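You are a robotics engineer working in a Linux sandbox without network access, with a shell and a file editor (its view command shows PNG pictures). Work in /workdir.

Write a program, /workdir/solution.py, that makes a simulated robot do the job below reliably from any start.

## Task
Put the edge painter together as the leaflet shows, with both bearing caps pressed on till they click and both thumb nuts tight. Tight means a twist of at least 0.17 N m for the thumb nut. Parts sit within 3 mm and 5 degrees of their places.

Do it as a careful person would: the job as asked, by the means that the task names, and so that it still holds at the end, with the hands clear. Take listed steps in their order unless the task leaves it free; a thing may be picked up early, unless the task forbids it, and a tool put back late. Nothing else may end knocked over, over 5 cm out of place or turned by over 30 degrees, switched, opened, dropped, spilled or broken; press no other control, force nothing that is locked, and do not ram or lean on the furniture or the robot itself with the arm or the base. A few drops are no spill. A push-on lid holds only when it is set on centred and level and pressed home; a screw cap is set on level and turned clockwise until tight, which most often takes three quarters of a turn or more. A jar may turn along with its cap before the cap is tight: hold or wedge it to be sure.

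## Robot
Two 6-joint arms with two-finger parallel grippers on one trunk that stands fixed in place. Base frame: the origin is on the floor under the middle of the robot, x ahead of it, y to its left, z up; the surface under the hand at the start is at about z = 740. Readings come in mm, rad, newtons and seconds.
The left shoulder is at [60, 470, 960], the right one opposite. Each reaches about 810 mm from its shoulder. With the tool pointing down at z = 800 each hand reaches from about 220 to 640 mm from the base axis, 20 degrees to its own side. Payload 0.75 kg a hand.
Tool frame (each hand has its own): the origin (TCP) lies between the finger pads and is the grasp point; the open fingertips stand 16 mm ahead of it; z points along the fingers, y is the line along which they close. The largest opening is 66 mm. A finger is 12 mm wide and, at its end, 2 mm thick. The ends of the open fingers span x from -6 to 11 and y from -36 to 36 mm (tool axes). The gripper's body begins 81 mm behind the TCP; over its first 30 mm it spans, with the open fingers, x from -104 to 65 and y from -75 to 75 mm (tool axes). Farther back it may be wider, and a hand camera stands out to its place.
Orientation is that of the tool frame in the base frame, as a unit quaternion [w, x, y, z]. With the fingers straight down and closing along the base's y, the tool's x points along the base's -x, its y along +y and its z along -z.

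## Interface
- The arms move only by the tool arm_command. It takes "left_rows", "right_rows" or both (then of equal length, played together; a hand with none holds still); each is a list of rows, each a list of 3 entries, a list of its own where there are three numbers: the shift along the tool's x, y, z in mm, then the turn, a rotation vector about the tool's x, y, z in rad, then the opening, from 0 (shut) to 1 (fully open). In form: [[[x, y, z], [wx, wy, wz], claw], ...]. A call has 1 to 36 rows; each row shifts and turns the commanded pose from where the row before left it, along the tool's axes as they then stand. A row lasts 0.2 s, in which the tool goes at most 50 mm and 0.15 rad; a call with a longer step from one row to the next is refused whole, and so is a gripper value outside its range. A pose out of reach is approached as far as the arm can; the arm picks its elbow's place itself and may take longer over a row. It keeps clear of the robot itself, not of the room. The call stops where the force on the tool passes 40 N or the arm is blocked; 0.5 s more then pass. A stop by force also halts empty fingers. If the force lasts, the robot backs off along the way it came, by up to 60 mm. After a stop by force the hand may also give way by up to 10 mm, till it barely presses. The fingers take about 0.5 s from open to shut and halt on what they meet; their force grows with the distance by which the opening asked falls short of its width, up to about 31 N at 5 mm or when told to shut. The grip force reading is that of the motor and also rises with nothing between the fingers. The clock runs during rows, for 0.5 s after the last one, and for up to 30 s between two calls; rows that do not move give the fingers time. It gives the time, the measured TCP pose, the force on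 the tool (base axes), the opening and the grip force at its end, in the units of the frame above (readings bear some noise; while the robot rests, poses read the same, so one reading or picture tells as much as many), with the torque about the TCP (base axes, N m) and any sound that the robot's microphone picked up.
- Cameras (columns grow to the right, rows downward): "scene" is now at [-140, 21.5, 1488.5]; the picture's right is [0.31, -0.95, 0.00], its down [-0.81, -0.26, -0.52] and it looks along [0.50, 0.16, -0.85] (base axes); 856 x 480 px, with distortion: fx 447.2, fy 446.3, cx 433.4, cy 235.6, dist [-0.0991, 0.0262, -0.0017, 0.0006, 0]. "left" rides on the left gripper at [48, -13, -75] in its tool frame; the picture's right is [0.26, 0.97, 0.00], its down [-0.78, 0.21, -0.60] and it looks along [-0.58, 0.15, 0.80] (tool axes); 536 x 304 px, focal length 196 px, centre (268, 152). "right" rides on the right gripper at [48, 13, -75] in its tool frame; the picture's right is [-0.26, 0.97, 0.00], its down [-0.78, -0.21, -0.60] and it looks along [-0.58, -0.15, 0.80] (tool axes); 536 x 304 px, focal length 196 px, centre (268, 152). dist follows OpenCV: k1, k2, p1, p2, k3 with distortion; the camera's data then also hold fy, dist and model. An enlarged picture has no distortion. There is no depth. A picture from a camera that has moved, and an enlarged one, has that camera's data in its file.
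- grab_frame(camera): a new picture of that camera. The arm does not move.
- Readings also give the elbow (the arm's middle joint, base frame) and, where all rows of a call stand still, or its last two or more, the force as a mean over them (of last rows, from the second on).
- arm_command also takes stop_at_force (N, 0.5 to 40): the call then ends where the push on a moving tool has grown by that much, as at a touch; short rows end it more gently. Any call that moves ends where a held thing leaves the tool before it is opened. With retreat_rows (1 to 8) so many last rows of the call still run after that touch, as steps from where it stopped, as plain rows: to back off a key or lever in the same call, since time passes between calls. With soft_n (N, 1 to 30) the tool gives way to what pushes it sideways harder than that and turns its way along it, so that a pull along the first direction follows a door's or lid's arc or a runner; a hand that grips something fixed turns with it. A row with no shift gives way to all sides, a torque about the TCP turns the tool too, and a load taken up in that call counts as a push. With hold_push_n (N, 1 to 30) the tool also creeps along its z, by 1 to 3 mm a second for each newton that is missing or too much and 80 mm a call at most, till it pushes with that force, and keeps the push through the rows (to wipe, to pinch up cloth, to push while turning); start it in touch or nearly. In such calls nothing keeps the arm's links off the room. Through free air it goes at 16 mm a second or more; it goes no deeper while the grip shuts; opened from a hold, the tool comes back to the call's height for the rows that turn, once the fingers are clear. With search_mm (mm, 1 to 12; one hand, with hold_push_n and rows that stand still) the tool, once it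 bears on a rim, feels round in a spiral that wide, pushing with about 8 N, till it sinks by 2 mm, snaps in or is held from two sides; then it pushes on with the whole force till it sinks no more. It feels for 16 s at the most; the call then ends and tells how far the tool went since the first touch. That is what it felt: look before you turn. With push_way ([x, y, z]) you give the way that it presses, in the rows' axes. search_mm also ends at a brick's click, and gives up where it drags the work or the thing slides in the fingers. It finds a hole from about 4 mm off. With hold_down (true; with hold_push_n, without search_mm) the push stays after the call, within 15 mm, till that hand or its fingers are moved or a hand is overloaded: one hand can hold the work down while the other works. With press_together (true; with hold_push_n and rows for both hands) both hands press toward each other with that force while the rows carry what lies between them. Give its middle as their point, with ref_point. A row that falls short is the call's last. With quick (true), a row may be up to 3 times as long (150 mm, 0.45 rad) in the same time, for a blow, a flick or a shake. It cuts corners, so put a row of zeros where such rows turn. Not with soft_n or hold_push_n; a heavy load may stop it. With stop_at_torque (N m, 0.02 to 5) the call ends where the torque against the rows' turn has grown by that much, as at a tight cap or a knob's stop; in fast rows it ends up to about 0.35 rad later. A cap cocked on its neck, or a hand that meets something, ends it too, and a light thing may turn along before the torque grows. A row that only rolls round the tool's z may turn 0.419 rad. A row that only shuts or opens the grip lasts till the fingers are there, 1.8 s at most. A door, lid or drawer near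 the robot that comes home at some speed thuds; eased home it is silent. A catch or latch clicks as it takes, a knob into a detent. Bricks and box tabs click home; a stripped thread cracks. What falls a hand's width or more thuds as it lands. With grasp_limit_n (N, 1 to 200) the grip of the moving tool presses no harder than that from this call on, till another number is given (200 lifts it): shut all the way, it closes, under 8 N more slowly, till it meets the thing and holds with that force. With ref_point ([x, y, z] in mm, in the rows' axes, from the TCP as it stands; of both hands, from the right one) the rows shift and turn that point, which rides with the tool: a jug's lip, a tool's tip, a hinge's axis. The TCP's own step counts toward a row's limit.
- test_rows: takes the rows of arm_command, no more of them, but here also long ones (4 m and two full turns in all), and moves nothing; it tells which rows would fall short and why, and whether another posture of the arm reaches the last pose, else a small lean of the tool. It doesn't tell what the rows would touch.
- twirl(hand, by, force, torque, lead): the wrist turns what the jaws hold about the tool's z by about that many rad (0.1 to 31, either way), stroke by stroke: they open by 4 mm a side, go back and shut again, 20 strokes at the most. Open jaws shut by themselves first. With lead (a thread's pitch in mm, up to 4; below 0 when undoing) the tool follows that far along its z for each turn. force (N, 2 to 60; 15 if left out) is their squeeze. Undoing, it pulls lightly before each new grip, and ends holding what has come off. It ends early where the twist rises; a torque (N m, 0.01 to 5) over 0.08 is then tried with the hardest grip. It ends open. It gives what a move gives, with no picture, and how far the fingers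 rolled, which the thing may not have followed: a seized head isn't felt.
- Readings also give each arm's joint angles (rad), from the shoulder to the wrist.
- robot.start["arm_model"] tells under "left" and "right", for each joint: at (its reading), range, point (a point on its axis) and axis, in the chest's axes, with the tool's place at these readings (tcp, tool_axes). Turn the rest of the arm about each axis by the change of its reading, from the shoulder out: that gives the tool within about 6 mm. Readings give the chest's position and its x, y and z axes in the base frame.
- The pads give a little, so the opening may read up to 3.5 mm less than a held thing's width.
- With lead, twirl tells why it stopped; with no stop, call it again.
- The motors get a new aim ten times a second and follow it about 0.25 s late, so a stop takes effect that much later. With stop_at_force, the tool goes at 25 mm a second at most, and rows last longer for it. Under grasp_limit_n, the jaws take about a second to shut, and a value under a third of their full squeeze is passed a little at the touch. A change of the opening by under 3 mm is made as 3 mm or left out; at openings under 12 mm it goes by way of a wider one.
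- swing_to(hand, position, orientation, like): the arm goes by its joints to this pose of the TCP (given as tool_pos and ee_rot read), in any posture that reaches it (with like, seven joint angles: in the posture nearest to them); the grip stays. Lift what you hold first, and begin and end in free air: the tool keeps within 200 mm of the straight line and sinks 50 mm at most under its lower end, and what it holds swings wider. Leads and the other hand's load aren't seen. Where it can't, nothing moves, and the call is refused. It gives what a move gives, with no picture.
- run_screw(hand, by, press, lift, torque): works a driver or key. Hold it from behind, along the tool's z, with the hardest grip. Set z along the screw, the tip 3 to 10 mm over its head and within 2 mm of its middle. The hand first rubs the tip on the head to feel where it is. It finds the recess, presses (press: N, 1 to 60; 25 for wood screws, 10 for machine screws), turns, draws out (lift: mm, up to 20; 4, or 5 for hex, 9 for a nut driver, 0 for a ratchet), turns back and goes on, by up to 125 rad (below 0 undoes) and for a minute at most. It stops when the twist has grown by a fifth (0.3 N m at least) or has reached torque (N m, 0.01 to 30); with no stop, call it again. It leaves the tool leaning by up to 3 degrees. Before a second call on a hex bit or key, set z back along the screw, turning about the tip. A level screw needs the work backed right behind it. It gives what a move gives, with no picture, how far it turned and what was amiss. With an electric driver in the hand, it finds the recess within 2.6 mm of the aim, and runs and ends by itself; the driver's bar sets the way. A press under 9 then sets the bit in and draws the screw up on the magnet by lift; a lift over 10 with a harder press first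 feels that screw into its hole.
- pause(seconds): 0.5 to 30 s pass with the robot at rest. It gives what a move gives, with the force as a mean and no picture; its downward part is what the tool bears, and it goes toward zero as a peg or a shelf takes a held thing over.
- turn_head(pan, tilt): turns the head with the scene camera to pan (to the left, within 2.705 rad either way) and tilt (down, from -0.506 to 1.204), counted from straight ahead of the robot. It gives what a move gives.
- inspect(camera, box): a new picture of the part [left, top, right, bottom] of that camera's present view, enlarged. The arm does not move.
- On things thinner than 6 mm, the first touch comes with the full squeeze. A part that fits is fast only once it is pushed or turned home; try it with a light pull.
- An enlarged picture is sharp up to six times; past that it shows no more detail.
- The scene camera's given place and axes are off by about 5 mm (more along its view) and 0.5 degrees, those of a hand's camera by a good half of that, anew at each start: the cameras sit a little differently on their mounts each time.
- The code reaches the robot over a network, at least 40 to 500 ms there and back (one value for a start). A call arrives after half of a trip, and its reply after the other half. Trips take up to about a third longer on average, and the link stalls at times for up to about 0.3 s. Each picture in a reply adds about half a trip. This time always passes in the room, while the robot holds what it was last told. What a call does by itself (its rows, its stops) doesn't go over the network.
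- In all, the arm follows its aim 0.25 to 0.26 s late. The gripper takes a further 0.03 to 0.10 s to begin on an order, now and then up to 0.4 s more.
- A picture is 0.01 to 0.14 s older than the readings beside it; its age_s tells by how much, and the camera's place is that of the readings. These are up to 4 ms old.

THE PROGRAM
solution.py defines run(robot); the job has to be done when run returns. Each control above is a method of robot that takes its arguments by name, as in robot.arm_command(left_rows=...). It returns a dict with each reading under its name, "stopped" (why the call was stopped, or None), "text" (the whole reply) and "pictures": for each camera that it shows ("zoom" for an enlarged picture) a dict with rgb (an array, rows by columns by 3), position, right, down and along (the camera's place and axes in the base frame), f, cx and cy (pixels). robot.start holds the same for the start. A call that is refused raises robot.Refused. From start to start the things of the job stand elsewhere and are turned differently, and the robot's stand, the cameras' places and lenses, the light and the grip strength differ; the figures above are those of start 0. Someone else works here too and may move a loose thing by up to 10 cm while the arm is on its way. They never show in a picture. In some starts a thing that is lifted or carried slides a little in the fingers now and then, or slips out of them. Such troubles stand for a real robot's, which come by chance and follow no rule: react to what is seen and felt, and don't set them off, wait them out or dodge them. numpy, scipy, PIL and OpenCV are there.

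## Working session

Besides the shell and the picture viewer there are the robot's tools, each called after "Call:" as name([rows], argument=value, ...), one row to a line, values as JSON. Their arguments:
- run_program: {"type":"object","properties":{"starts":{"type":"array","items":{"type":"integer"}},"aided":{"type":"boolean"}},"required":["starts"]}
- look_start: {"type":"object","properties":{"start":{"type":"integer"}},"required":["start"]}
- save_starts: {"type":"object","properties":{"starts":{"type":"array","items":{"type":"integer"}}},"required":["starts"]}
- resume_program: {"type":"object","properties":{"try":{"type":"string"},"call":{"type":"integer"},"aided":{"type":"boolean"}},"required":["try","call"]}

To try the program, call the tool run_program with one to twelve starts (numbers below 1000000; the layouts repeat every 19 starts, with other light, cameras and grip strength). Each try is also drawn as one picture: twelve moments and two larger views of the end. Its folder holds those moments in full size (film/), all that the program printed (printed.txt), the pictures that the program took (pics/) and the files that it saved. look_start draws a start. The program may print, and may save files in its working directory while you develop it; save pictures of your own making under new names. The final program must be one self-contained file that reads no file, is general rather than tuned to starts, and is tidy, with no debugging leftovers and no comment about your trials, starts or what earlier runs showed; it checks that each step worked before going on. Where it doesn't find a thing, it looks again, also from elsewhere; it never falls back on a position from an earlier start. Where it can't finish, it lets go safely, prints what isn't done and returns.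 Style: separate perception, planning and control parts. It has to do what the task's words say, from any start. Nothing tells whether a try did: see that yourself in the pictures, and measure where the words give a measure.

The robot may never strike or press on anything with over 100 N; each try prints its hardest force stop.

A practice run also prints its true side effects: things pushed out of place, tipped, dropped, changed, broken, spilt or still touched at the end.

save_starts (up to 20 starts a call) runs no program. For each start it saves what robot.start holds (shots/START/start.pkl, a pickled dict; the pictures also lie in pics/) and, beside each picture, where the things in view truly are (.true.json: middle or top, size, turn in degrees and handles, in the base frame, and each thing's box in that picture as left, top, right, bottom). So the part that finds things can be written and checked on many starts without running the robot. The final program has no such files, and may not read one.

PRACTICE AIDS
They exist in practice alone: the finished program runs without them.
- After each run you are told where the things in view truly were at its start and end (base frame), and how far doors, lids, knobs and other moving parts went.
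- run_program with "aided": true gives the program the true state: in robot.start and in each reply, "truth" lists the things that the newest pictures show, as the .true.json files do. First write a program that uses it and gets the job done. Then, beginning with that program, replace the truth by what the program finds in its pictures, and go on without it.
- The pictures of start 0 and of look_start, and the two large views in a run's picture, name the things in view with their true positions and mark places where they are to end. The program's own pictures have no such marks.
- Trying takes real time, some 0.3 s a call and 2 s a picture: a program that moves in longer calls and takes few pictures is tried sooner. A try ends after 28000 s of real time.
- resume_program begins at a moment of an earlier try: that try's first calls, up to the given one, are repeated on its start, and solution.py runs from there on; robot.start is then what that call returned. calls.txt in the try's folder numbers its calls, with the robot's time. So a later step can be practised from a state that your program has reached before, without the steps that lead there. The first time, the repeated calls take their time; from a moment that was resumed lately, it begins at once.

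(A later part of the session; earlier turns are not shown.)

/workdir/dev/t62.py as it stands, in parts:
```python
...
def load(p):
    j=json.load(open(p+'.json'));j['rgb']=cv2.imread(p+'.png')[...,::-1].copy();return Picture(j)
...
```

```bash
cd /workdir; grep -nE "MOVE|TROUBLE|put down|stroke|firmed|at nut|EXTRA" runs/062_start183/notes.txt | cut -c1-190 | tail -75
```

```text
112:59 MOVE trough left w56 lean 7>7 skew 0 [506. 219.] -> [392.  94.] seat
136:97 MOVE wiper left w17 lean 0>0 skew 0 [530. 328.] -> [394. 120.] seat
162:132 MOVE roller left w24 lean 0>0 skew 0 [276. 166.] -> [391.  94.] seat
188:170 MOVE bearing cap left w30 lean 15>14 skew 0 [477.  -0.] -> [394. 253.] 
206:196 put down [0.3 1.0 -0.1 | 0.0 0.0 0.1]
207:196 MOVE bearing cap left w30 lean 37>52 skew 0 [394. 254.] -> [374. 253.] 
222:224 put down [-0.8 -0.1 -0.2 | 0.0 -0.0 -0.4]
223:224 MOVE bearing cap left w30 lean 0>0 skew 0 [373. 253.] -> [368.  96.] seat
250:263 EXTRA arm_command None {'heard': 'snap'}
261:278 MOVE bearing cap right w30 lean 37>52 skew 0 [371. -20.] -> [331. -66.] 
276:304 put down [0.1 0.0 -0.3 | -0.0 -0.0 0.8]
277:304 MOVE bearing cap left w30 lean 7>7 skew 0 [331. -66.] -> [415.  93.] seat
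306:357 EXTRA arm_command None {'heard': 'snap'}
312:365 MOVE deck right w34 lean 22>22 skew 0 [ 440. -192.] -> [391.  94.] seat
336:408 MOVE thumb nut left w22 lean 15>15 skew 0 [515.  66.] -> [371. 159.] seat
346:421 EXTRA arm_command stopped in row 4 (left hand): the held thing left the tool; the commanded pose is now the measured one {}
347:422 TROUBLE the thumb nut slipped out of the fingers
349:429 MOVE thumb nut left w22 lean 8>7 skew 0 [515.  66.] -> [371. 159.] seat
361:445 EXTRA arm_command stopped in row 4 (left hand): the held thing left the tool; the commanded pose is now the measured one {}
362:446 TROUBLE the thumb nut slipped out of the fingers
371:454 MOVE thumb nut left w22 lean 15>15 skew 0 [527.  48.] -> [370. 158.] seat
383:470 EXTRA arm_command stopped in row 4 (left hand): the held thing left the tool; the commanded pose is now the measured one {}
384:471 TROUBLE the thumb nut slipped out of the fingers
393:478 MOVE thumb nut left w22 lean 22>22 skew 0 [538.  57.] -> [370. 158.] seat
424:520 at nut [-0.1 -0.0 0.5 | -0.1 0.1 -0.1] 6.73 [-0.6 0.1 24.3 | 0.3 -0.0 0.1]
427:523 stroke 5.30 False -2.66 20.70
432:529 at nut [-0.2 -1.1 0.4 | 0.4 0.4 -0.2] 5.71 [0.2 -0.8 0.1 | 0.3 0.3 0.0]
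435:532 stroke 5.30 False -2.66 20.60
440:540 at nut [0.3 -0.4 1.0 | 0.7 0.7 -0.2] 4.84 [0.8 -1.3 0.8 | 0.5 0.4 -0.2]
443:543 stroke 5.30 False -2.65 20.60
448:549 at nut [-0.2 -1.2 1.3 | 1.2 1.0 -0.5] 3.98 [0.1 -1.0 1.0 | 1.2 0.9 -0.1]
451:551 stroke 5.30 False -2.65 20.60
456:559 at nut [-0.5 -0.6 1.3 | 0.5 0.3 -1.0] 3.12 [1.3 -1.6 3.2 | 1.6 1.0 -0.3]
459:561 stroke 5.30 False -2.65 20.60
466:570 at nut [-0.3 -0.1 -0.1 | 0.1 0.2 -2.1] 2.31 [0.0 -1.1 2.6 | 0.9 0.5 -0.3]
469:572 stroke 5.30 False -2.69 20.60
474:578 at nut [0.2 -1.4 2.0 | 0.3 0.3 -0.8] 1.44 [0.6 -1.2 1.8 | 0.3 0.2 0.2]
477:580 stroke 5.30 False -2.65 20.50
482:590 at nut [-0.6 -0.4 0.1 | 0.5 0.7 -1.9] 0.48 [1.8 -3.5 3.8 | 0.5 0.3 0.1]
485:592 EXTRA arm_command stopped in row 11 (left hand): the torque grew by the amount asked; the commanded pose is now the measured one {}
486:593 stroke 1.50 True 1.20 20.60
491:600 at nut [0.3 0.5 -2.7 | 0.7 1.0 0.6] 0.42 [4.4 -2.0 1.1 | 0.3 0.6 0.6]
494:602 EXTRA arm_command stopped in row 5 (left hand): the torque grew by the amount asked; the commanded pose is now the measured one {}
495:603 stroke 1.50 True 2.27 20.60
502:614 at nut [0.4 -0.2 -0.8 | -0.1 -0.0 0.1] 0.30 [3.5 0.5 3.7 | 0.2 0.2 1.2]
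505:616 firmed False 1.66 20.70
510:624 at nut [0.4 -0.2 1.3 | 0.2 0.3 0.4] 0.44 [3.8 0.7 1.0 | -0.2 -0.1 0.6]
513:626 firmed False 1.67 20.70
516:633 MOVE thumb nut right w22 lean 22>22 skew 0 [ 285. -133.] -> [411.  31.] seat
548:679 at nut [0.3 -0.5 1.3 | -0.3 -0.1 0.2] 7.20 [-0.7 3.4 21.6 | 0.5 0.4 0.4]
551:682 stroke 5.30 False -2.63 20.60
557:692 at nut [1.2 0.1 1.0 | -0.2 -0.2 0.2] 5.79 [1.5 -2.3 5.7 | -0.7 -0.8 -0.2]
560:695 stroke 5.30 False -2.64 20.50
566:703 at nut [0.6 -0.2 -0.5 | -0.2 0.0 -0.1] 4.89 [-0.0 -1.6 0.0 | -0.2 -0.2 -0.0]
569:706 stroke 5.30 False -2.65 20.50
575:715 at nut [-0.3 0.0 -2.0 | 0.3 0.0 -0.0] 4.23 [-0.1 -1.3 -2.1 | 0.0 -0.2 -0.5]
578:717 stroke 5.30 False -2.64 20.60
584:724 at nut [-0.7 -0.6 -0.0 | 0.4 0.4 -0.1] 3.06 [-0.8 -1.1 -0.7 | 0.3 0.2 -0.4]
587:726 stroke 5.30 False -2.65 20.60
593:732 at nut [-0.0 -1.2 0.9 | 0.7 0.4 -0.6] 2.47 [0.0 -0.8 0.4 | 0.8 0.4 -0.2]
596:734 stroke 5.30 False -2.65 20.60
602:740 at nut [0.2 -1.8 2.5 | 0.9 0.4 -1.3] 1.59 [0.3 -0.9 1.8 | 1.1 0.4 -0.8]
605:742 stroke 5.30 False -2.66 20.50
611:750 at nut [0.1 0.5 -0.8 | 0.4 -0.1 -1.0] 0.45 [2.2 -4.1 3.8 | 0.9 0.2 -0.5]
614:752 stroke 1.50 False 1.14 20.60
623:769 at nut [-0.1 0.6 -2.0 | 0.2 0.3 -1.2] 0.02 [5.6 -2.4 0.2 | 0.1 0.1 0.3]
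626:771 EXTRA arm_command stopped in row 6 (left hand): the torque grew by the amount asked; the commanded pose is now the measured one {}
627:772 stroke 1.50 True 2.08 20.60
633:779 at nut [0.4 0.6 0.2 | 0.5 0.8 0.3] 0.51 [3.5 1.5 -0.3 | 0.3 0.5 0.7]
636:781 EXTRA arm_command stopped in row 3 (left hand): the torque grew by the amount asked; the commanded pose is now the measured one {}
637:782 stroke 1.50 True 2.58 20.60
643:789 at nut [0.2 0.3 -0.3 | 0.6 0.6 0.3] 0.67 [1.4 1.7 -0.5 | 0.7 0.7 0.8]
646:791 firmed False 1.66 20.70
653:802 at nut [0.1 -0.3 1.2 | -0.2 -0.1 0.7] 0.45 [5.6 1.8 1.9 | 0.6 0.7 0.7]
656:804 firmed False 1.67 20.80
```

```bash
cd /workdir; grep -nE "MOVE|TROUBLE|put down|stroke|firmed|EXTRA" runs/062_start157/notes.txt | cut -c1-190 | tail -50; cat dev/harness.py | head -120
```

```text
207:192 MOVE bearing cap right w12 lean 22>22 skew 0 [549. -73.] -> [ 521. -153.] 
222:217 put down [-0.3 1.0 -0.1 | -0.1 0.1 -0.0]
223:217 MOVE bearing cap right w30 lean 37>52 skew 0 [ 520. -152.] -> [ 521. -193.] 
238:242 put down [0.1 1.1 -0.2 | 0.0 0.0 0.3]
239:242 MOVE bearing cap right w30 lean 0>0 skew 0 [ 521. -192.] -> [359. -20.] seat
267:289 EXTRA arm_command None {'heard': 'snap'}
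276:301 MOVE bearing cap left w30 lean 15>14 skew 0 [248. 140.] -> [321. 167.] 
285:315 EXTRA arm_command stopped in row 7 (left hand): the held thing left the tool; the commanded pose is now the measured one {}
286:316 TROUBLE the bearing cap slipped out of the fingers
334:326 MOVE bearing cap left w30 lean 14>14 skew 0 [317. 167.] -> [321. 167.] 
349:349 put down [-0.1 -0.6 -0.0 | 0.0 -0.0 -0.1]
350:349 MOVE bearing cap left w30 lean 52>37 skew 0 [321. 166.] -> [361. 207.] 
366:374 put down [0.7 -0.3 -0.1 | -0.0 0.1 0.3]
367:374 MOVE bearing cap left w30 lean 7>7 skew 0 [361. 207.] -> [349.  26.] seat
396:413 EXTRA arm_command None {'heard': 'snap'}
403:421 MOVE deck right w34 lean 0>0 skew 0 [ 395. -149.] -> [354.   3.] seat
427:465 MOVE thumb nut left w22 lean 0>0 skew 0 [375.  92.] -> [409.  44.] seat
436:478 EXTRA arm_command stopped in row 4 (left hand): the held thing left the tool; the commanded pose is now the measured one {}
437:479 TROUBLE the thumb nut slipped out of the fingers
439:486 MOVE thumb nut left w22 lean 7>7 skew 0 [375.  92.] -> [408.  44.] seat
477:536 stroke 5.30 False -2.64 20.60
485:546 stroke 5.30 False -2.65 20.30
493:555 stroke 5.30 False -2.65 20.60
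501:565 stroke 5.30 False -2.65 20.60
515:585 stroke 5.30 False -2.68 20.60
523:593 stroke 5.30 False -2.67 20.30
532:608 stroke 1.50 False 1.12 20.60
541:621 stroke 1.50 False 1.13 20.60
550:634 stroke 1.50 False 1.13 20.60
559:648 stroke 1.50 False 1.14 20.60
568:663 EXTRA arm_command stopped in row 15 (left hand): the held thing left the tool; the commanded pose is now the measured one {}
569:664 stroke 3.40 True 0.46 0.00
580:678 EXTRA arm_command stopped in row 8 (left hand): the held thing left the tool; the commanded pose is now the measured one {}
581:679 stroke 1.50 True 1.69 0.00
592:691 EXTRA arm_command stopped in row 4 (left hand): the torque grew by the amount asked; the commanded pose is now the measured one {}
593:692 firmed True 2.23 20.60
596:699 MOVE thumb nut right w22 lean 7>7 skew 0 [260.  54.] -> [325. -52.] seat
628:748 stroke 5.30 False 2.63 20.60
636:758 stroke 5.30 False 2.63 20.60
644:768 stroke 5.30 False 2.65 20.60
653:778 stroke 5.30 False 2.64 20.60
662:790 stroke 5.30 False 2.64 20.60
671:801 stroke 5.30 False 2.65 20.60
680:812 stroke 5.30 False 2.65 20.60
689:822 EXTRA arm_command stopped in row 11 (right hand): the torque grew by the amount asked; the commanded pose is now the measured one {}
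690:823 stroke 1.50 True -1.26 20.60
701:841 EXTRA arm_command stopped in row 4 (right hand): the torque grew by the amount asked; the commanded pose is now the measured one {}
702:842 stroke 1.50 True -2.30 20.60
710:851 firmed False -1.67 20.60
720:864 firmed False -1.67 20.60
class Log:
    def __init__(s,robot): s.r=robot; s.log=[]; s.start=robot.start; s.n=0; s.Refused=robot.Refused; s.clock=0; s.truth=robot.start.get('truth')
    def __getattr__(s,n):
        def f(**k):
            try: r=getattr(s.r,n)(**k)
            except s.Refused as e: s.n+=1;note('REFUSED',n,e);raise
            s.n+=1; s.clock=r.get('clock',s.clock)
            if r.get('truth'): s.truth=r['truth']
            extra={a:b for a,b in r.items() if a not in s.start and not a.endswith('mean force') and a not in ('stopped','text','pictures','taken','stops so far') and 'allow a turn' not in a and 'times;' not in a and not a.startswith('stopped in')}
            if extra or r.get('stopped'): note('EXTRA',n,r.get('stopped'),extra)
            s.log.append((s.n,n,k,{a:(b if a!='pictures' else {c:{x:y for x,y in p.items() if x!='rgb'} for c,p in b.items()}) for a,b in r.items()}))
            return r
        return f
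LOG=None;LOOKS=[];NOTES=[]
def fmt(a):
    if isinstance(a,np.ndarray) and a.shape==(6,): return '[%s | %s]'%(' '.join('%.1f'%x for x in a[:3]),' '.join('%.1f'%x for x in a[3:]/DEG))
    if isinstance(a,(float,np.floating)): return '%.2f'%a
    return str(a).replace('\n',' ; ')
def note(*a): NOTES.append('%d %s'%(LOG.n,' '.join(fmt(x) for x in a)))
def draw(pic,cam,bodies):
    im=np.ascontiguousarray(np.clip(255*(pic.rgb[...,::-1].clip(0)/255)**0.7,0,255).astype('u1'))
    t=Traces(pic,cam,bodies,4)
    if len(t.body):
        gap,tr=t.match(np.zeros(len(t.body)),0.9)
        for p,w in zip(t.pixels,tr):
            cv2.circle(im,tuple(int(v) for v in np.round(p*16)),12,(0,255,0) if w>0.4 else (0,0,255),-1,cv2.LINE_AA,4)
    return im
def hook():
    look,measure,transfer,drag=Sight.look,Sight._measure,Skills.transfer,Skills.drag
    def look2(s,arm,*a,**k):
        before=arm.calibration.state.copy();t0=time.time()
        rec=dict(hand=arm.hand,mount=arm.mount,gap=arm.gap,hold=arm.hold if arm.load else None,held=s.world.things.index(arm.load) if arm.load else None,things=[(t.kind.name,t.pose,t.covariance,t.seat,t.held) for t in s.world.things],mat=s.world.mat)
        try: look(s,arm,*a,**k)
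        finally:
            cam=s.camera;bodies=[Body(MAT,s.world.mat)]+list(s.bodies.values())
            note('look',arm.hand,offset(arm.tool(),arm.calibration.tool(arm.q,before)),'sup %.2f n %d'%(cam.support,cam.count),' '.join('%s%d'%(t.kind.name.split()[-1][:2],100*b.support) for t,b in s.bodies.items() if b.count>=20),'%.1fs'%(time.time()-t0))
            cv2.imwrite('L%03d.jpg'%LOG.n,np.hstack([draw(p,cam,bodies) for p in s.pictures]))
            LOOKS.append(dict(rec,n=LOG.n,q=arm.q.copy(),cam=cam.pose,cov=cam.covariance))
    def measure2(s,thing,body,camera,*wide):
        b=measure(s,thing,body,camera,*wide)
        rest=[Body(x.shape,x.pose) for t,x in s.bodies.items() if t is not thing]
        cv2.imwrite('L%03d.jpg'%LOG.n,np.hstack([draw(p,camera,[Body(MAT,s.world.mat),b]+rest) for p in s.pictures]))
        return b
    def describe(m):
        th=m.thing;t=m.taking(th.pose);g=m.goal@m.grip
        note('MOVE',th.kind.name,m.arm.hand,'w%d lean %d>%d skew %d'%(m.width,np.degrees(np.arccos(min(1,-t[2,2]))),np.degrees(np.arccos(min(1,-g[2,2]))),m.skew/DEG),th.pose[:2,3].round(),'->',m.goal[:2,3].round(),'seat' if m.seat is not None else '')
    def transfer2(s,m): describe(m);transfer(s,m)
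    def drag2(s,m): describe(m);drag(s,m)
    Sight.look,Sight._measure,Skills.transfer,Skills.drag=look2,measure2,transfer2,drag2
main=run
def run(robot):
    global LOG
    LOG=Log(robot);hook();t0=time.time()
    try: main(LOG)
    except Exception:
        import traceback;note(traceback.format_exc());print(traceback.format_exc()[-700:])
    finally:
        print('calls',LOG.n,'clock %.0f real %.0f'%(LOG.clock,time.time()-t0))
        open('notes.txt','w').write('\n'.join(NOTES)+'\n')
        pickle.dump(LOG.log,open('log.pkl','wb'));pickle.dump(LOOKS,open('looks.pkl','wb'))
import io,base64
def _kinds(): return {k:v for k,v in globals().items() if isinstance(v,Kind)}
class _P(pickle.Pickler):
    def persistent_id(s,o):
        if isinstance(o,Log): return 'robot'
        if isinstance(o,(Picture,itertools.cycle)): return 'none'
        if isinstance(o,Kind): return next((k for k,v in _kinds().items() if v is o),None)
        if isinstance(o,type) and o.__name__ in globals() and globals()[o.__name__] is o: return o.__name__
class _U(pickle.Unpickler):
    def persistent_load(s,i): return LOG if i=='robot' else None if i=='none' else globals()[i]
def save_state(job):
    sight=job.sight;keep=sight.pictures,sight.camera,sight.bodies;sight.pictures=sight.camera=sight.bodies=None
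    try:
        with open('state_%d.pkl'%LOG.n,'wb') as f: _P(f).dump(job)
    except Exception as e: note('no state',e)
    sight.pictures,sight.camera,sight.bodies=keep
STATE=None;JOB=None
def hook_job():
    install,init,screw,insert=Job._install,Job.__init__,Skills.screw,Skills._insert
    def install2(s,thing):
        if thing.done: return
        save_state(s);note('STATE',thing.kind.name);install(s,thing)
    def init2(s,robot):
        global JOB
        JOB=s
        if STATE is None: return init(s,robot)
        s.__dict__.update(_U(io.BytesIO(base64.b64decode(STATE[1]))).load().__dict__);s.head_poses=itertools.cycle(s.HEAD_POSES);s.world.sounds='';s.world.leaflet_line=170;LOG.n=STATE[0]
    def screw2(s,nut): save_state(JOB);note('STATE screw');r=screw(s,nut);LOG.grab_frame(camera=[a for a in s.arms if not a.parked][0].hand);note('  final yaw',nut_yaws());return r
    def insert2(s,m): save_state(JOB);note('STATE insert');insert(s,m)
    Job._install,Job.__init__,Skills.screw,Skills._insert=install2,init2,screw2,insert2
    prepare=Job._prepare
    Job._prepare=lambda s,f: None if STATE else prepare(s,f)
hook_job()
def nut_yaws():
    t=LOG.truth or []
    f=[x for x in t if 'painter frame' in x['name']]
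    return f and (f[0]['centre'][:2],f[0]['yaw'],[(n['yaw']-f[0]['yaw'])%360 for n in t if 'thumb' in n['name'] and n['centre'][2]>760])
def hook_nut():
    grip,shut=Skills._grip_nut,Arm.shut_on
    def grip2(s,*a):
        grip(s,*a);note('  yaw',nut_yaws())
    def shut2(s,w):
        r=shut(s,w);note('  shut',s.gap,LOG.log[-1][3].get(s.hand+'_finger_force'));return r
    Skills._grip_nut,Arm.shut_on=grip2,shut2
hook_nut()
```

```bash
cd /workdir; python3 chk.py 055 2>/dev/null | head -3; for r in 052 053 054; do python3 chk.py $r; done 2>&1 | cut -c1-150; cat > dev/t90.py <<'E'
import pickle,sys,numpy as np
log=pickle.load(open('runs/%s/log.pkl'%sys.argv[1],'rb'))
lo,hi=int(sys.argv[2]),int(sys.argv[3])
for n,name,k,r in log:
    if lo<=n<=hi:
        h='left' if 'left_rows' in k or k.get('hand')=='left' or k.get('camera')=='left' else 'right'
        rows=k.get(h+'_rows') or []
        nuts=[(np.round(t['centre'],1).tolist(),t['yaw'],t['tilt']) for t in r.get('truth') or [] if sys.argv[4] in t['name']]
        print(n,name,h,len(rows),'claw %.2f'%rows[0][2] if rows else '',k.get('grasp_limit_n',''),'t %.1f'%r.get('clock',0),r.get(h+'_tool_pos'),'gap',r.get(h+'_finger_gap'),'F',r.get(h+'_finger_force'),(r.get('stopped') or '')[:45],nuts)
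E
python3 dev/t90.py 062_start183 412 424 thumb;python3 dev/t90.py 062_start183 440 448 thumb; python3 dev/t90.py 062_start183 486 496 thumb
```

```text
052_start153 parts 8 worst mm 1.0 turn 1 tilt 0 | heard {'snap': 2} | firmed ['T', 'T'] | troubles 1
052_start154 parts 8 worst mm 1.0 turn 0 tilt 0 | heard {'snap': 2} | firmed ['T', 'T'] | troubles 0
052_start155 parts 8 worst mm 1.0 turn 1 tilt 0 | heard {'thud': 1, 'snap': 2} | firmed ['T', 'T'] | troubles 3
052_start156 parts 8 worst mm 1.2 turn 1 tilt 0 | heard {'snap': 2} | firmed ['T', 'T'] | troubles 0
052_start157 parts 3 worst mm 1.2 turn 1 tilt 0 | heard {'thud': 1} | firmed [] | troubles 20
052_start158 parts 8 worst mm 1.2 turn 1 tilt 0 | heard {'snap': 2} | firmed ['T', 'F', 'F'] | troubles 0
052_start159 parts 8 worst mm 1.1 turn 1 tilt 0 | heard {'thud': 1, 'snap': 2} | firmed ['T', 'T'] | troubles 4
052_start160 parts 8 worst mm 1.0 turn 1 tilt 0 | heard {'snap': 2} | firmed ['T', 'T'] | troubles 1
052_start161 parts 8 worst mm 1.5 turn 1 tilt 0 | heard {'snap': 2} | firmed ['T', 'T'] | troubles 12
052_start201 parts 8 worst mm 1.1 turn 0 tilt 0 | heard {'snap': 2} | firmed ['T', 'T'] | troubles 1
053_start157 parts 3 worst mm 1.0 turn 1 tilt 0 | heard {} | firmed [] | troubles 0
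054_start161 parts 8 worst mm 1.5 turn 0 tilt 0 | heard {'snap': 2} | firmed ['T', 'T'] | troubles 3
412 arm_command left 5 claw 0.52 200.0 t 506.9 [522.7, 71.7, 763.3] gap 34.2 F 0.3  [([295.0, -127.0, 747.0], 117.0, 0), ([523.0, 73.0, 747.0], -128.0, 0)]
413 grab_frame left 0   t 0.0 None gap None F None  [([295.0, -127.0, 747.0], 117.0, 0), ([523.0, 73.0, 747.0], -128.0, 0)]
414 inspect left 0   t 0.0 None gap None F None  [([295.0, -127.0, 747.0], 117.0, 0), ([523.0, 73.0, 747.0], -128.0, 0)]
415 arm_command left 1 claw 0.52 200.0 t 508.1 [523.2, 71.1, 763.4] gap 34.2 F 0.1  [([295.0, -127.0, 747.0], 117.0, 0), ([523.0, 73.0, 747.0], -128.0, 0)]
416 arm_command left 3 claw 0.52 200.0 t 509.3 [520.6, 73.5, 756.3] gap 34.2 F 0.0  [([295.0, -127.0, 747.0], 117.0, 0), ([523.0, 73.0, 747.0], -128.0, 0)]
417 arm_command left 2 claw 0.00 200.0 t 510.5 [521.5, 72.8, 756.3] gap 20.6 F 23.1  [([295.0, -127.0, 747.0], 117.0, 0), ([523.0, 72.0, 747.0], -127.0, 0)]
418 grab_frame left 0   t 0.0 None gap None F None  [([295.0, -127.0, 747.0], 117.0, 0), ([523.0, 72.0, 747.0], -127.0, 0)]
419 inspect left 0   t 0.0 None gap None F None  [([295.0, -127.0, 747.0], 117.0, 0), ([523.0, 72.0, 747.0], -127.0, 0)]
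420 arm_command left 1 claw 0.00 8.0 t 511.6 [520.8, 73.4, 756.5] gap 21.1 F 8.1  [([295.0, -127.0, 747.0], 117.0, 0), ([523.0, 73.0, 747.0], -127.0, 0)]
421 arm_command left 4 claw 0.00 8.0 t 513.1 [521.5, 71.8, 793.0] gap 14.6 F 0.0 stopped in row 4 (left hand): the held thing  [([295.0, -127.0, 747.0], 117.0, 0), ([523.0, 71.0, 747.0], -121.0, 0)]
422 swing_to left 0   t 513.9 [521.8, 72.0, 793.4] gap 0.0 F 0.1  [([295.0, -127.0, 747.0], 117.0, 0), ([523.0, 71.0, 747.0], -121.0, 0)]
423 arm_command left 1 claw 0.00 200.0 t 514.6 [521.8, 72.0, 793.4] gap 0.0 F 0.1  [([295.0, -127.0, 747.0], 117.0, 0), ([523.0, 71.0, 747.0], -121.0, 0)]
424 arm_command left 2 claw 0.09 200.0 t 515.8 [521.6, 71.9, 793.4] gap 6.0 F 0.0  [([295.0, -127.0, 747.0], 117.0, 0), ([523.0, 71.0, 747.0], -121.0, 0)]
440 arm_command left 2 claw 0.00 200.0 t 540.4 [519.3, 70.5, 757.4] gap 21.0 F 23.4  [([295.0, -127.0, 747.0], 117.0, 0), ([523.0, 71.0, 747.0], -121.0, 0)]
441 grab_frame left 0   t 0.0 None gap None F None  [([295.0, -127.0, 747.0], 117.0, 0), ([523.0, 71.0, 747.0], -121.0, 0)]
442 inspect left 0   t 0.0 None gap None F None  [([295.0, -127.0, 747.0], 117.0, 0), ([523.0, 71.0, 747.0], -121.0, 0)]
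443 arm_command left 1 claw 0.00 8.0 t 541.6 [519.2, 70.4, 757.5] gap 21.4 F 7.8  [([295.0, -127.0, 747.0], 117.0, 0), ([523.0, 71.0, 747.0], -121.0, 0)]
444 arm_command left 4 claw 0.00 8.0 t 543.0 [518.6, 70.8, 792.5] gap 21.4 F 8.3  [([295.0, -127.0, 747.0], 117.0, 0), ([523.0, 72.0, 782.0], -121.0, 0)]
445 arm_command left 24 claw 0.00 8.0 t 544.5 [511.5, 75.3, 852.7] gap 0.8 F 0.0 stopped in row 4 (left hand): the held thing  [([295.0, -127.0, 747.0], 117.0, 0), ([535.0, 55.0, 747.0], -108.0, 0)]
446 swing_to left 0   t 545.3 [511.7, 74.9, 853.1] gap 0.0 F 0.0  [([295.0, -127.0, 747.0], 117.0, 0), ([535.0, 55.0, 747.0], -108.0, 0)]
447 arm_command left 1 claw 0.00 200.0 t 546.1 [511.7, 74.9, 853.2] gap 0.0 F 0.2  [([295.0, -127.0, 747.0], 117.0, 0), ([535.0, 55.0, 747.0], -108.0, 0)]
448 arm_command left 2 claw 0.09 200.0 t 547.2 [511.8, 75.3, 853.6] gap 6.0 F 0.1  [([295.0, -127.0, 747.0], 117.0, 0), ([535.0, 55.0, 747.0], -108.0, 0)]
486 arm_command left 1 claw 0.52 200.0 t 599.3 [544.2, 63.4, 764.1] gap 34.0 F 0.0  [([295.0, -127.0, 747.0], 117.0, 0), ([546.0, 65.0, 747.0], -129.0, 0)]
487 arm_command left 3 claw 0.52 200.0 t 600.4 [542.2, 64.3, 758.4] gap 34.0 F 0.1  [([295.0, -127.0, 747.0], 117.0, 0), ([546.0, 65.0, 747.0], -129.0, 0)]
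488 arm_command left 2 claw 0.00 200.0 t 601.6 [542.6, 64.6, 757.6] gap 20.5 F 22.6  [([295.0, -127.0, 747.0], 117.0, 0), ([546.0, 64.0, 747.0], -129.0, 0)]
489 grab_frame left 0   t 0.0 None gap None F None  [([295.0, -127.0, 747.0], 117.0, 0), ([546.0, 64.0, 747.0], -129.0, 0)]
490 inspect left 0   t 0.0 None gap None F None  [([295.0, -127.0, 747.0], 117.0, 0), ([546.0, 64.0, 747.0], -129.0, 0)]
491 arm_command left 1 claw 0.00 8.0 t 602.7 [542.3, 64.7, 757.6] gap 21.0 F 8.1  [([295.0, -127.0, 747.0], 117.0, 0), ([545.0, 65.0, 747.0], -129.0, 0)]
492 arm_command left 4 claw 0.00 8.0 t 604.1 [541.6, 64.7, 791.0] gap 21.0 F 8.1  [([295.0, -127.0, 747.0], 117.0, 0), ([544.0, 64.0, 780.0], -129.0, 1)]
493 arm_command left 28 claw 0.00 8.0 t 610.3 [379.1, 161.0, 846.8] gap 21.0 F 8.0  [([295.0, -127.0, 747.0], 117.0, 0), ([377.0, 165.0, 834.0], 9.0, 0)]
494 grab_frame left 0   t 0.0 None gap None F None  [([295.0, -127.0, 747.0], 117.0, 0), ([377.0, 165.0, 834.0], 9.0, 0)]
495 inspect left 0   t 0.0 None gap None F None  [([295.0, -127.0, 747.0], 117.0, 0), ([377.0, 165.0, 834.0], 9.0, 0)]
496 arm_command left 3 claw 0.00 200.0 t 612.0 [380.7, 158.7, 831.6] gap 20.6 F 22.5  [([295.0, -127.0, 747.0], 117.0, 0), ([379.0, 162.0, 819.0], 8.0, 1)]
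```

```bash
cd /workdir; cat dev/slips.py; python3 dev/slips.py 2>&1 | tail -60
```

```text
import glob,pickle,re,numpy as np
for d in sorted(glob.glob('runs/0[345]*_start*')):
    if d[5:8] in('043','044','045','053','051','049'): continue
    try: notes=open(d+'/notes.txt').read();log=pickle.load(open(d+'/log.pkl','rb'))
    except: continue
    for m in re.finditer(r'(?m)^(\d+) TROUBLE the (.*) slipped',notes):
        n0,name=int(m.group(1)),m.group(2)
        mv=[l for l in notes[:m.start()].splitlines() if ' MOVE ' in l][-1]
        hand='left' if 'left' in mv else 'right'
        pos=[r[hand+'_tool_pos'] for n,_,k,r in log if n==n0][0]
        before=[[t['centre'] for t in r['truth'] if name in t['name'] and 'cradle' not in t['name']] for n,_,k,r in log if n<n0-1 and r.get('truth')]
        old=[c for b in before[-60:] for c in b]
        new=None
        for n,nm,k,r in log:
            if n>n0+3 and r.get('truth') and nm in('grab_frame','inspect'):
                c=[(t['centre'],t['tilt']) for t in r['truth'] if name in t['name'] and 'cradle' not in t['name'] and min(np.linalg.norm(np.subtract(t['centre'],o)) for o in old)>1.5]
                if c: new=c[0];break
        print(d[5:],name,re.search(r'w\d+ lean \S+',mv).group(0),np.round(pos),new and (np.round(np.subtract(new[0],pos))[:2],new[0][2],new[1]))
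        if 'cap' in name and new:
            from scipy.spatial.transform import Rotation
            rr=[r for n,_,k,r in log if n==n0][0];q=rr[hand+'_ee_rot'];R=Rotation.from_quat([*q[1:],q[0]]).as_matrix()
            p0=[r[hand+'_tool_pos'] for n,nm,k,r in log if n<n0-1 and nm=='arm_command'][-1]
            print('   @@',d[5:],re.search(r'w\d+ lean \S+',mv).group(0),'z',R[:,2].round(2),'x',R[:,0].round(2),'went',np.round(np.subtract(new[0],pos))[:2],'hand came',np.round(np.subtract(pos,p0)))
030_start9 bearing cap w30 lean 52>37 [ 460. -364. 1027.] (array([-1114.,  -202.]), 5.0, 90)
   @@ 030_start9 w30 lean 52>37 z [ 0.15 -0.06 -0.99] x [-0.51 -0.86 -0.03] went [-1114.  -202.] hand came [  41. -455.  197.]
032_start40 bearing cap w12 lean 15>14 [480. -64. 851.] (array([ 8., -6.]), 745.0, 90)
   @@ 032_start40 w12 lean 15>14 z [ 0.1   0.2  -0.97] x [0.09 0.97 0.21] went [ 8. -6.] hand came [-12. -10.  58.]
032_start40 deck w34 lean 30>30 [ 528. -245.  797.] (array([ 8., 23.]), 748.0, 0)
032_start44 thumb nut w22 lean 15>15 [228. -44. 792.] (array([-2.,  2.]), 747.0, 0)
035_start46 bearing cap w30 lean 0>0 [394. 255. 793.] (array([ 4., -4.]), 745.0, 90)
   @@ 035_start46 w30 lean 0>0 z [-0.06  0.01 -1.  ] x [-0.89  0.44  0.06] went [ 4. -4.] hand came [ 0. -0. 36.]
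035_start47 thumb nut w22 lean 0>0 [365. 206. 850.] (array([ -4., -31.]), 747.0, 180)
035_start54 thumb nut w22 lean 14>14 [368. -80. 796.] (array([ 7., -0.]), 747.0, 0)
035_start57 roller w24 lean 0>0 [357. 271. 822.] (array([-1.,  1.]), 764.0, 9)
036_start47 thumb nut w22 lean 0>0 [355.   2. 801.] (array([-16.,  -6.]), 747.0, 0)
037_start58 bearing cap w30 lean 0>0 [480. 332. 784.] (array([ 1., -3.]), 745.0, 90)
   @@ 037_start58 w30 lean 0>0 z [ 0.03 -0.06 -1.  ] x [ 0.04 -1.    0.06] went [ 1. -3.] hand came [-16. 152.  -9.]
037_start58 thumb nut w22 lean 0>0 [297.  16. 848.] (array([-14.,   6.]), 751.0, 90)
037_start58 thumb nut w22 lean 0>0 [316. -13. 794.] (array([ 8., -1.]), 747.0, 180)
037_start58 thumb nut w22 lean 10>7 [335. -16. 784.] (array([ 2., 34.]), 747.0, 0)
037_start58 thumb nut w22 lean 52>37 [276. -84. 809.] (array([-20., -22.]), 751.0, 90)
037_start61 bearing cap w30 lean 4>7 [ 355. -176.  841.] (array([ -1., -30.]), 758.0, 0)
   @@ 037_start61 w30 lean 4>7 z [-0.02 -0.07 -1.  ] x [-0.03  1.   -0.07] went [ -1. -30.] hand came [ 3.  2. 26.]
037_start71 thumb nut w22 lean 0>0 [368.  64. 850.] (array([-9., 14.]), 747.0, 180)
037_start71 thumb nut w22 lean 0>0 [ 326. -165.  855.] (array([-5., -6.]), 747.0, 0)
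037_start71 thumb nut w22 lean 0>0 [ 330. -152.  856.] (array([ 39., -21.]), 747.0, 180)
037_start71 thumb nut w22 lean 52>37 [ 460. -193.  791.] (array([20., -3.]), 747.0, 0)
037_start71 thumb nut w22 lean 7>7 [ 424. -171.  796.] (array([  4., -11.]), 747.0, 0)
037_start72 wiper w17 lean 0>0 [358.  79. 860.] (array([-27.,   1.]), 751.0, 0)
037_start72 roller w24 lean 0>0 [406. 138. 880.] (array([ 1., 24.]), 764.0, 7)
037_start74 deck w34 lean 14>14 [ 532. -116.  855.] (array([27., -4.]), 748.0, 0)
040_start75 bearing cap w30 lean 37>52 [ 381. -192.  865.] (array([  42., -114.]), 746.0, 0)
   @@ 040_start75 w30 lean 37>52 z [ 0.47 -0.54 -0.7 ] x [-0.88 -0.26 -0.39] went [  42. -114.] hand came [-0. -3. 76.]
040_start85 thumb nut w22 lean 0>0 [428.  77. 794.] (array([ 8., -4.]), 747.0, 0)
040_start85 thumb nut w22 lean 0>0 [380. 228. 794.] (array([-3.,  6.]), 747.0, 0)
041_start103 bearing cap w30 lean 0>0 [387. 245. 847.] (array([ 0., -4.]), 745.0, 90)
   @@ 041_start103 w30 lean 0>0 z [-0.07  0.02 -1.  ] x [-0.1   0.99  0.02] went [ 0. -4.] hand came [ -9. -10.  52.]
041_start104 trough w56 lean 22>22 [541.  69. 864.] (array([-113.,   19.]), 817.0, 1)
041_start104 bearing cap w30 lean 52>37 [344. -89. 787.] (array([ 1., -5.]), 746.0, 180)
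   @@ 041_start104 w30 lean 52>37 z [ 0.02  0.63 -0.78] x [0.03 0.77 0.63] went [ 1. -5.] hand came [  5.  -7. -73.]
041_start87 thumb nut w22 lean 0>0 [347.  32. 851.] (array([-21.,  34.]), 747.0, 180)
041_start89 bearing cap w30 lean 52>37 [472. 263. 786.] (array([ -8., -35.]), 745.0, 90)
   @@ 041_start89 w30 lean 52>37 z [ 0.05  0.63 -0.78] x [0.04 0.77 0.63] went [ -8. -35.] hand came [98. 35.  2.]
046_start137 thumb nut w22 lean 0>0 [339. -20. 854.] (array([1., 1.]), 747.0, 0)
046_start138 roller w24 lean 0>0 [440. 174. 869.] (array([-103., -168.]), 808.0, 2)
046_start144 roller w24 lean 0>0 [440. 169. 873.] (array([70., 66.]), 810.0, 9)
050_start182 thumb nut w22 lean 0>0 [270.  15. 793.] (array([-1.,  2.]), 747.0, 0)
052_start155 roller w24 lean 0>0 [286. 230. 825.] (array([ 132., -134.]), 809.0, 17)
052_start155 bearing cap w30 lean 0>0 [401. 222. 779.] (array([15., -3.]), 745.0, 90)
   @@ 052_start155 w30 lean 0>0 z [-0.01 -0.02 -1.  ] x [-0.69 -0.73  0.03] went [15. -3.] hand came [112. 132. -13.]
052_start155 bearing cap w30 lean 52>37 [420. 226. 863.] (array([-60., -31.]), 745.0, 90)
   @@ 052_start155 w30 lean 52>37 z [-0.57 -0.51 -0.65] x [ 0.15  0.71 -0.69] went [-60. -31.] hand came [-8. -3. 68.]
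052_start157 bearing cap w30 lean 37>52 [ 301. -157.  848.] (array([-200.,  152.]), 145.0, 90)
   @@ 052_start157 w30 lean 37>52 z [-0.43  0.26 -0.87] x [-0.61  0.62  0.49] went [-200.  152.] hand came [ 10. -18.  56.]
052_start159 bearing cap w30 lean 37>52 [410. 176. 782.] (array([-22., -15.]), 745.0, 90)
   @@ 052_start159 w30 lean 37>52 z [-0.55 -0.58 -0.6 ] x [ 0.4   0.45 -0.8 ] went [-22. -15.] hand came [-30. -36.  -5.]
052_start159 bearing cap w30 lean 52>37 [504. 181. 841.] (array([-68.,  23.]), 745.0, 90)
   @@ 052_start159 w30 lean 52>37 z [ 0.4   0.42 -0.82] x [0.53 0.62 0.58] went [-68.  23.] hand came [92. 27. 46.]
052_start161 trough w36 lean 14>15 [439. -31. 801.] (array([-0., -1.]), 772.0, 1)
052_start161 roller w24 lean 7>0 [424. 105. 872.] (array([-2.,  3.]), 785.0, 17)
052_start201 deck w34 lean 15>14 [373. -52. 803.] (array([23.,  6.]), 748.0, 0)
054_start161 bearing cap w30 lean 15>15 [419. -30. 793.] (array([11., -0.]), 745.0, 90)
   @@ 054_start161 w30 lean 15>15 z [ 0.24 -0.01 -0.97] x [-0.97 -0.01 -0.24] went [11. -0.] hand came [ 1. -0. 34.]
```

```bash
cd /workdir; sed -n 515,596p runs/062_start157/notes.txt | cut -c1-170
```

```text
585 stroke 5.30 False -2.68 20.60
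590 look left [-0.2 0.0 0.0 | 0.0 -0.1 0.1] sup 0.75 n 1706 fr76 cr84 nu85 1.0s
590    measured 0.79 0.80 0.00
590 seated thumb nut [0.7 0.2 0.1 | 1.5 0.3 0.2] 0.79 300
590 lined up 0 0.67 1.10
591 at nut [0.9 -1.7 2.5 | 0.5 0.4 -0.7] 1.54 [0.3 -1.0 1.1 | 0.5 0.5 -0.2]
592   shut 20.60 24.80
592   yaw ([353.0, 6.0], -167.0, [36.0])
593 stroke 5.30 False -2.67 20.30
598 look left [-0.3 0.2 0.3 | -0.0 -0.0 -0.0] sup 0.75 n 1734 fr77 cr84 nu85 1.2s
598    measured 0.79 0.77 0.00
598 seated thumb nut [0.8 0.2 0.0 | 1.4 1.0 -1.0] 0.79 304
603 lined up 3 0.73 17.53
605 lined up 0 0.56 -2.19
606 at nut [-0.4 0.5 -1.0 | 0.7 0.7 -1.4] 0.74 [3.6 -4.8 5.9 | 0.1 -0.2 0.1]
607   shut 20.60 25.30
607   yaw ([354.0, 5.0], -167.0, [96.0])
608 stroke 1.50 False 1.12 20.60
613 look left [-0.0 -0.0 0.1 | 0.0 0.0 0.0] sup 0.74 n 1663 fr77 cr84 nu85 1.1s
613    measured 0.78 0.77 0.79
613 seated thumb nut [0.7 0.5 -0.0 | 1.6 1.0 -0.8] 0.78 306
615 lined up 0 0.73 15.95
618 lined up 1 0.28 -1.23
619 at nut [-0.0 -0.1 -0.3 | 0.5 0.5 -0.8] 0.50 [5.4 -2.9 1.2 | 0.7 0.7 0.8]
620   shut 20.60 25.40
620   yaw ([353.0, 6.0], -167.0, [63.0])
621 stroke 1.50 False 1.13 20.60
626 look left [-0.2 -0.1 0.0 | 0.0 -0.0 0.0] sup 0.75 n 1690 fr77 cr85 nu85 0.9s
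626    measured 0.78 0.78 0.78
626 seated thumb nut [0.8 0.2 0.2 | 1.1 1.5 -0.1] 0.78 282
628 lined up 0 0.87 15.95
631 lined up 1 0.44 -1.44
632 at nut [0.8 -0.5 1.1 | 0.2 0.2 -0.8] 0.47 [5.1 -3.4 3.6 | 0.1 0.3 0.5]
633   shut 20.60 25.50
633   yaw ([353.0, 6.0], -167.0, [342.0])
634 stroke 1.50 False 1.13 20.60
639 look left [-0.0 0.2 0.1 | 0.0 -0.0 0.0] sup 0.75 n 1699 fr77 cr85 nu85 0.9s
639    measured 0.78 0.78 0.00
639 seated thumb nut [0.7 -0.1 0.5 | 0.5 0.9 -0.3] 0.78 270
641 lined up 0 0.91 16.92
645 lined up 2 0.59 1.00
646 at nut [0.7 -0.7 1.2 | 0.6 0.4 -0.3] 0.71 [4.9 -3.4 3.5 | -0.1 0.4 0.8]
647   shut 20.60 24.90
647   yaw ([353.0, 6.0], -167.0, [255.0])
648 stroke 1.50 False 1.14 20.60
653 look left [-0.1 0.2 -0.1 | -0.0 -0.0 0.0] sup 0.74 n 1709 fr76 cr85 nu85 1.0s
653    measured 0.79 0.77 0.00
653 seated thumb nut [1.1 -0.6 0.6 | -0.1 -0.9 -1.1] 0.79 258
656 lined up 1 0.25 18.37
660 lined up 2 0.80 -0.04
661 at nut [1.3 -1.8 1.3 | -0.0 0.0 -0.1] 1.04 [4.1 -2.9 5.3 | 0.3 0.4 -0.1]
662   shut 20.60 24.90
662   yaw ([353.0, 5.0], -167.0, [168.0])
663 EXTRA arm_command stopped in row 15 (left hand): the held thing left the tool; the commanded pose is now the measured one {}
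664 stroke 3.40 True 0.46 0.00
669 look left [0.1 -0.2 -0.0 | 0.0 0.0 0.1] sup 0.50 n 1654 fr29 nu85 1.5s
669    measured 0.30 0.31 0.78
669 sought frame [13.7 -4.8 -0.1 | 0.0 0.4 8.4] 0.29 0.78 769
669    measured 0.78 0.80 0.00
669 seated thumb nut [0.6 -0.2 -0.3 | 1.2 -0.6 -0.1] 0.78 96
672 lined up 1 0.77 15.67
675 lined up 1 0.66 -0.42
676 at nut [-0.9 0.1 -2.1 | -1.1 -1.1 0.5] 0.71 [-17.5 -17.1 4.8 | -0.1 1.0 -5.0]
677   shut 20.30 24.70
677   yaw ([369.0, 5.0], -154.0, [75.0])
678 EXTRA arm_command stopped in row 8 (left hand): the held thing left the tool; the commanded pose is now the measured one {}
679 stroke 1.50 True 1.69 0.00
684 look left [-0.5 -3.8 0.4 | 0.3 -0.1 -0.2] sup 0.56 n 1614 fr51 cr81 nu52 1.2s
684    measured 0.47 0.75 0.00
684 sought frame [1.8 -0.0 0.0 | 0.2 0.2 4.2] 0.52 0.75 736
684    measured 0.78 0.79 0.00
684 seated thumb nut [0.6 0.3 -0.7 | 0.2 -0.8 -0.1] 0.78 186
686 lined up 1 0.24 16.41
688 lined up 0 0.86 -1.61
689 at nut [-0.2 1.1 -1.9 | -0.7 -0.6 1.0] 0.00 [-7.4 -14.6 1.3 | -1.1 -0.7 -2.8]
690   shut 21.00 24.90
690   yaw ([369.0, 7.0], -153.0, [75.0])
691 EXTRA arm_command stopped in row 4 (left hand): the torque grew by the amount asked; the commanded pose is now the measured one {}
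692 firmed True 2.23 20.60
695   final yaw ([369.0, 7.0], -153.0, [74.0])
695 STATE thumb nut
699 MOVE thumb nut right w22 lean 7>7 skew 0 [260.  54.] -> [325. -52.] seat
```

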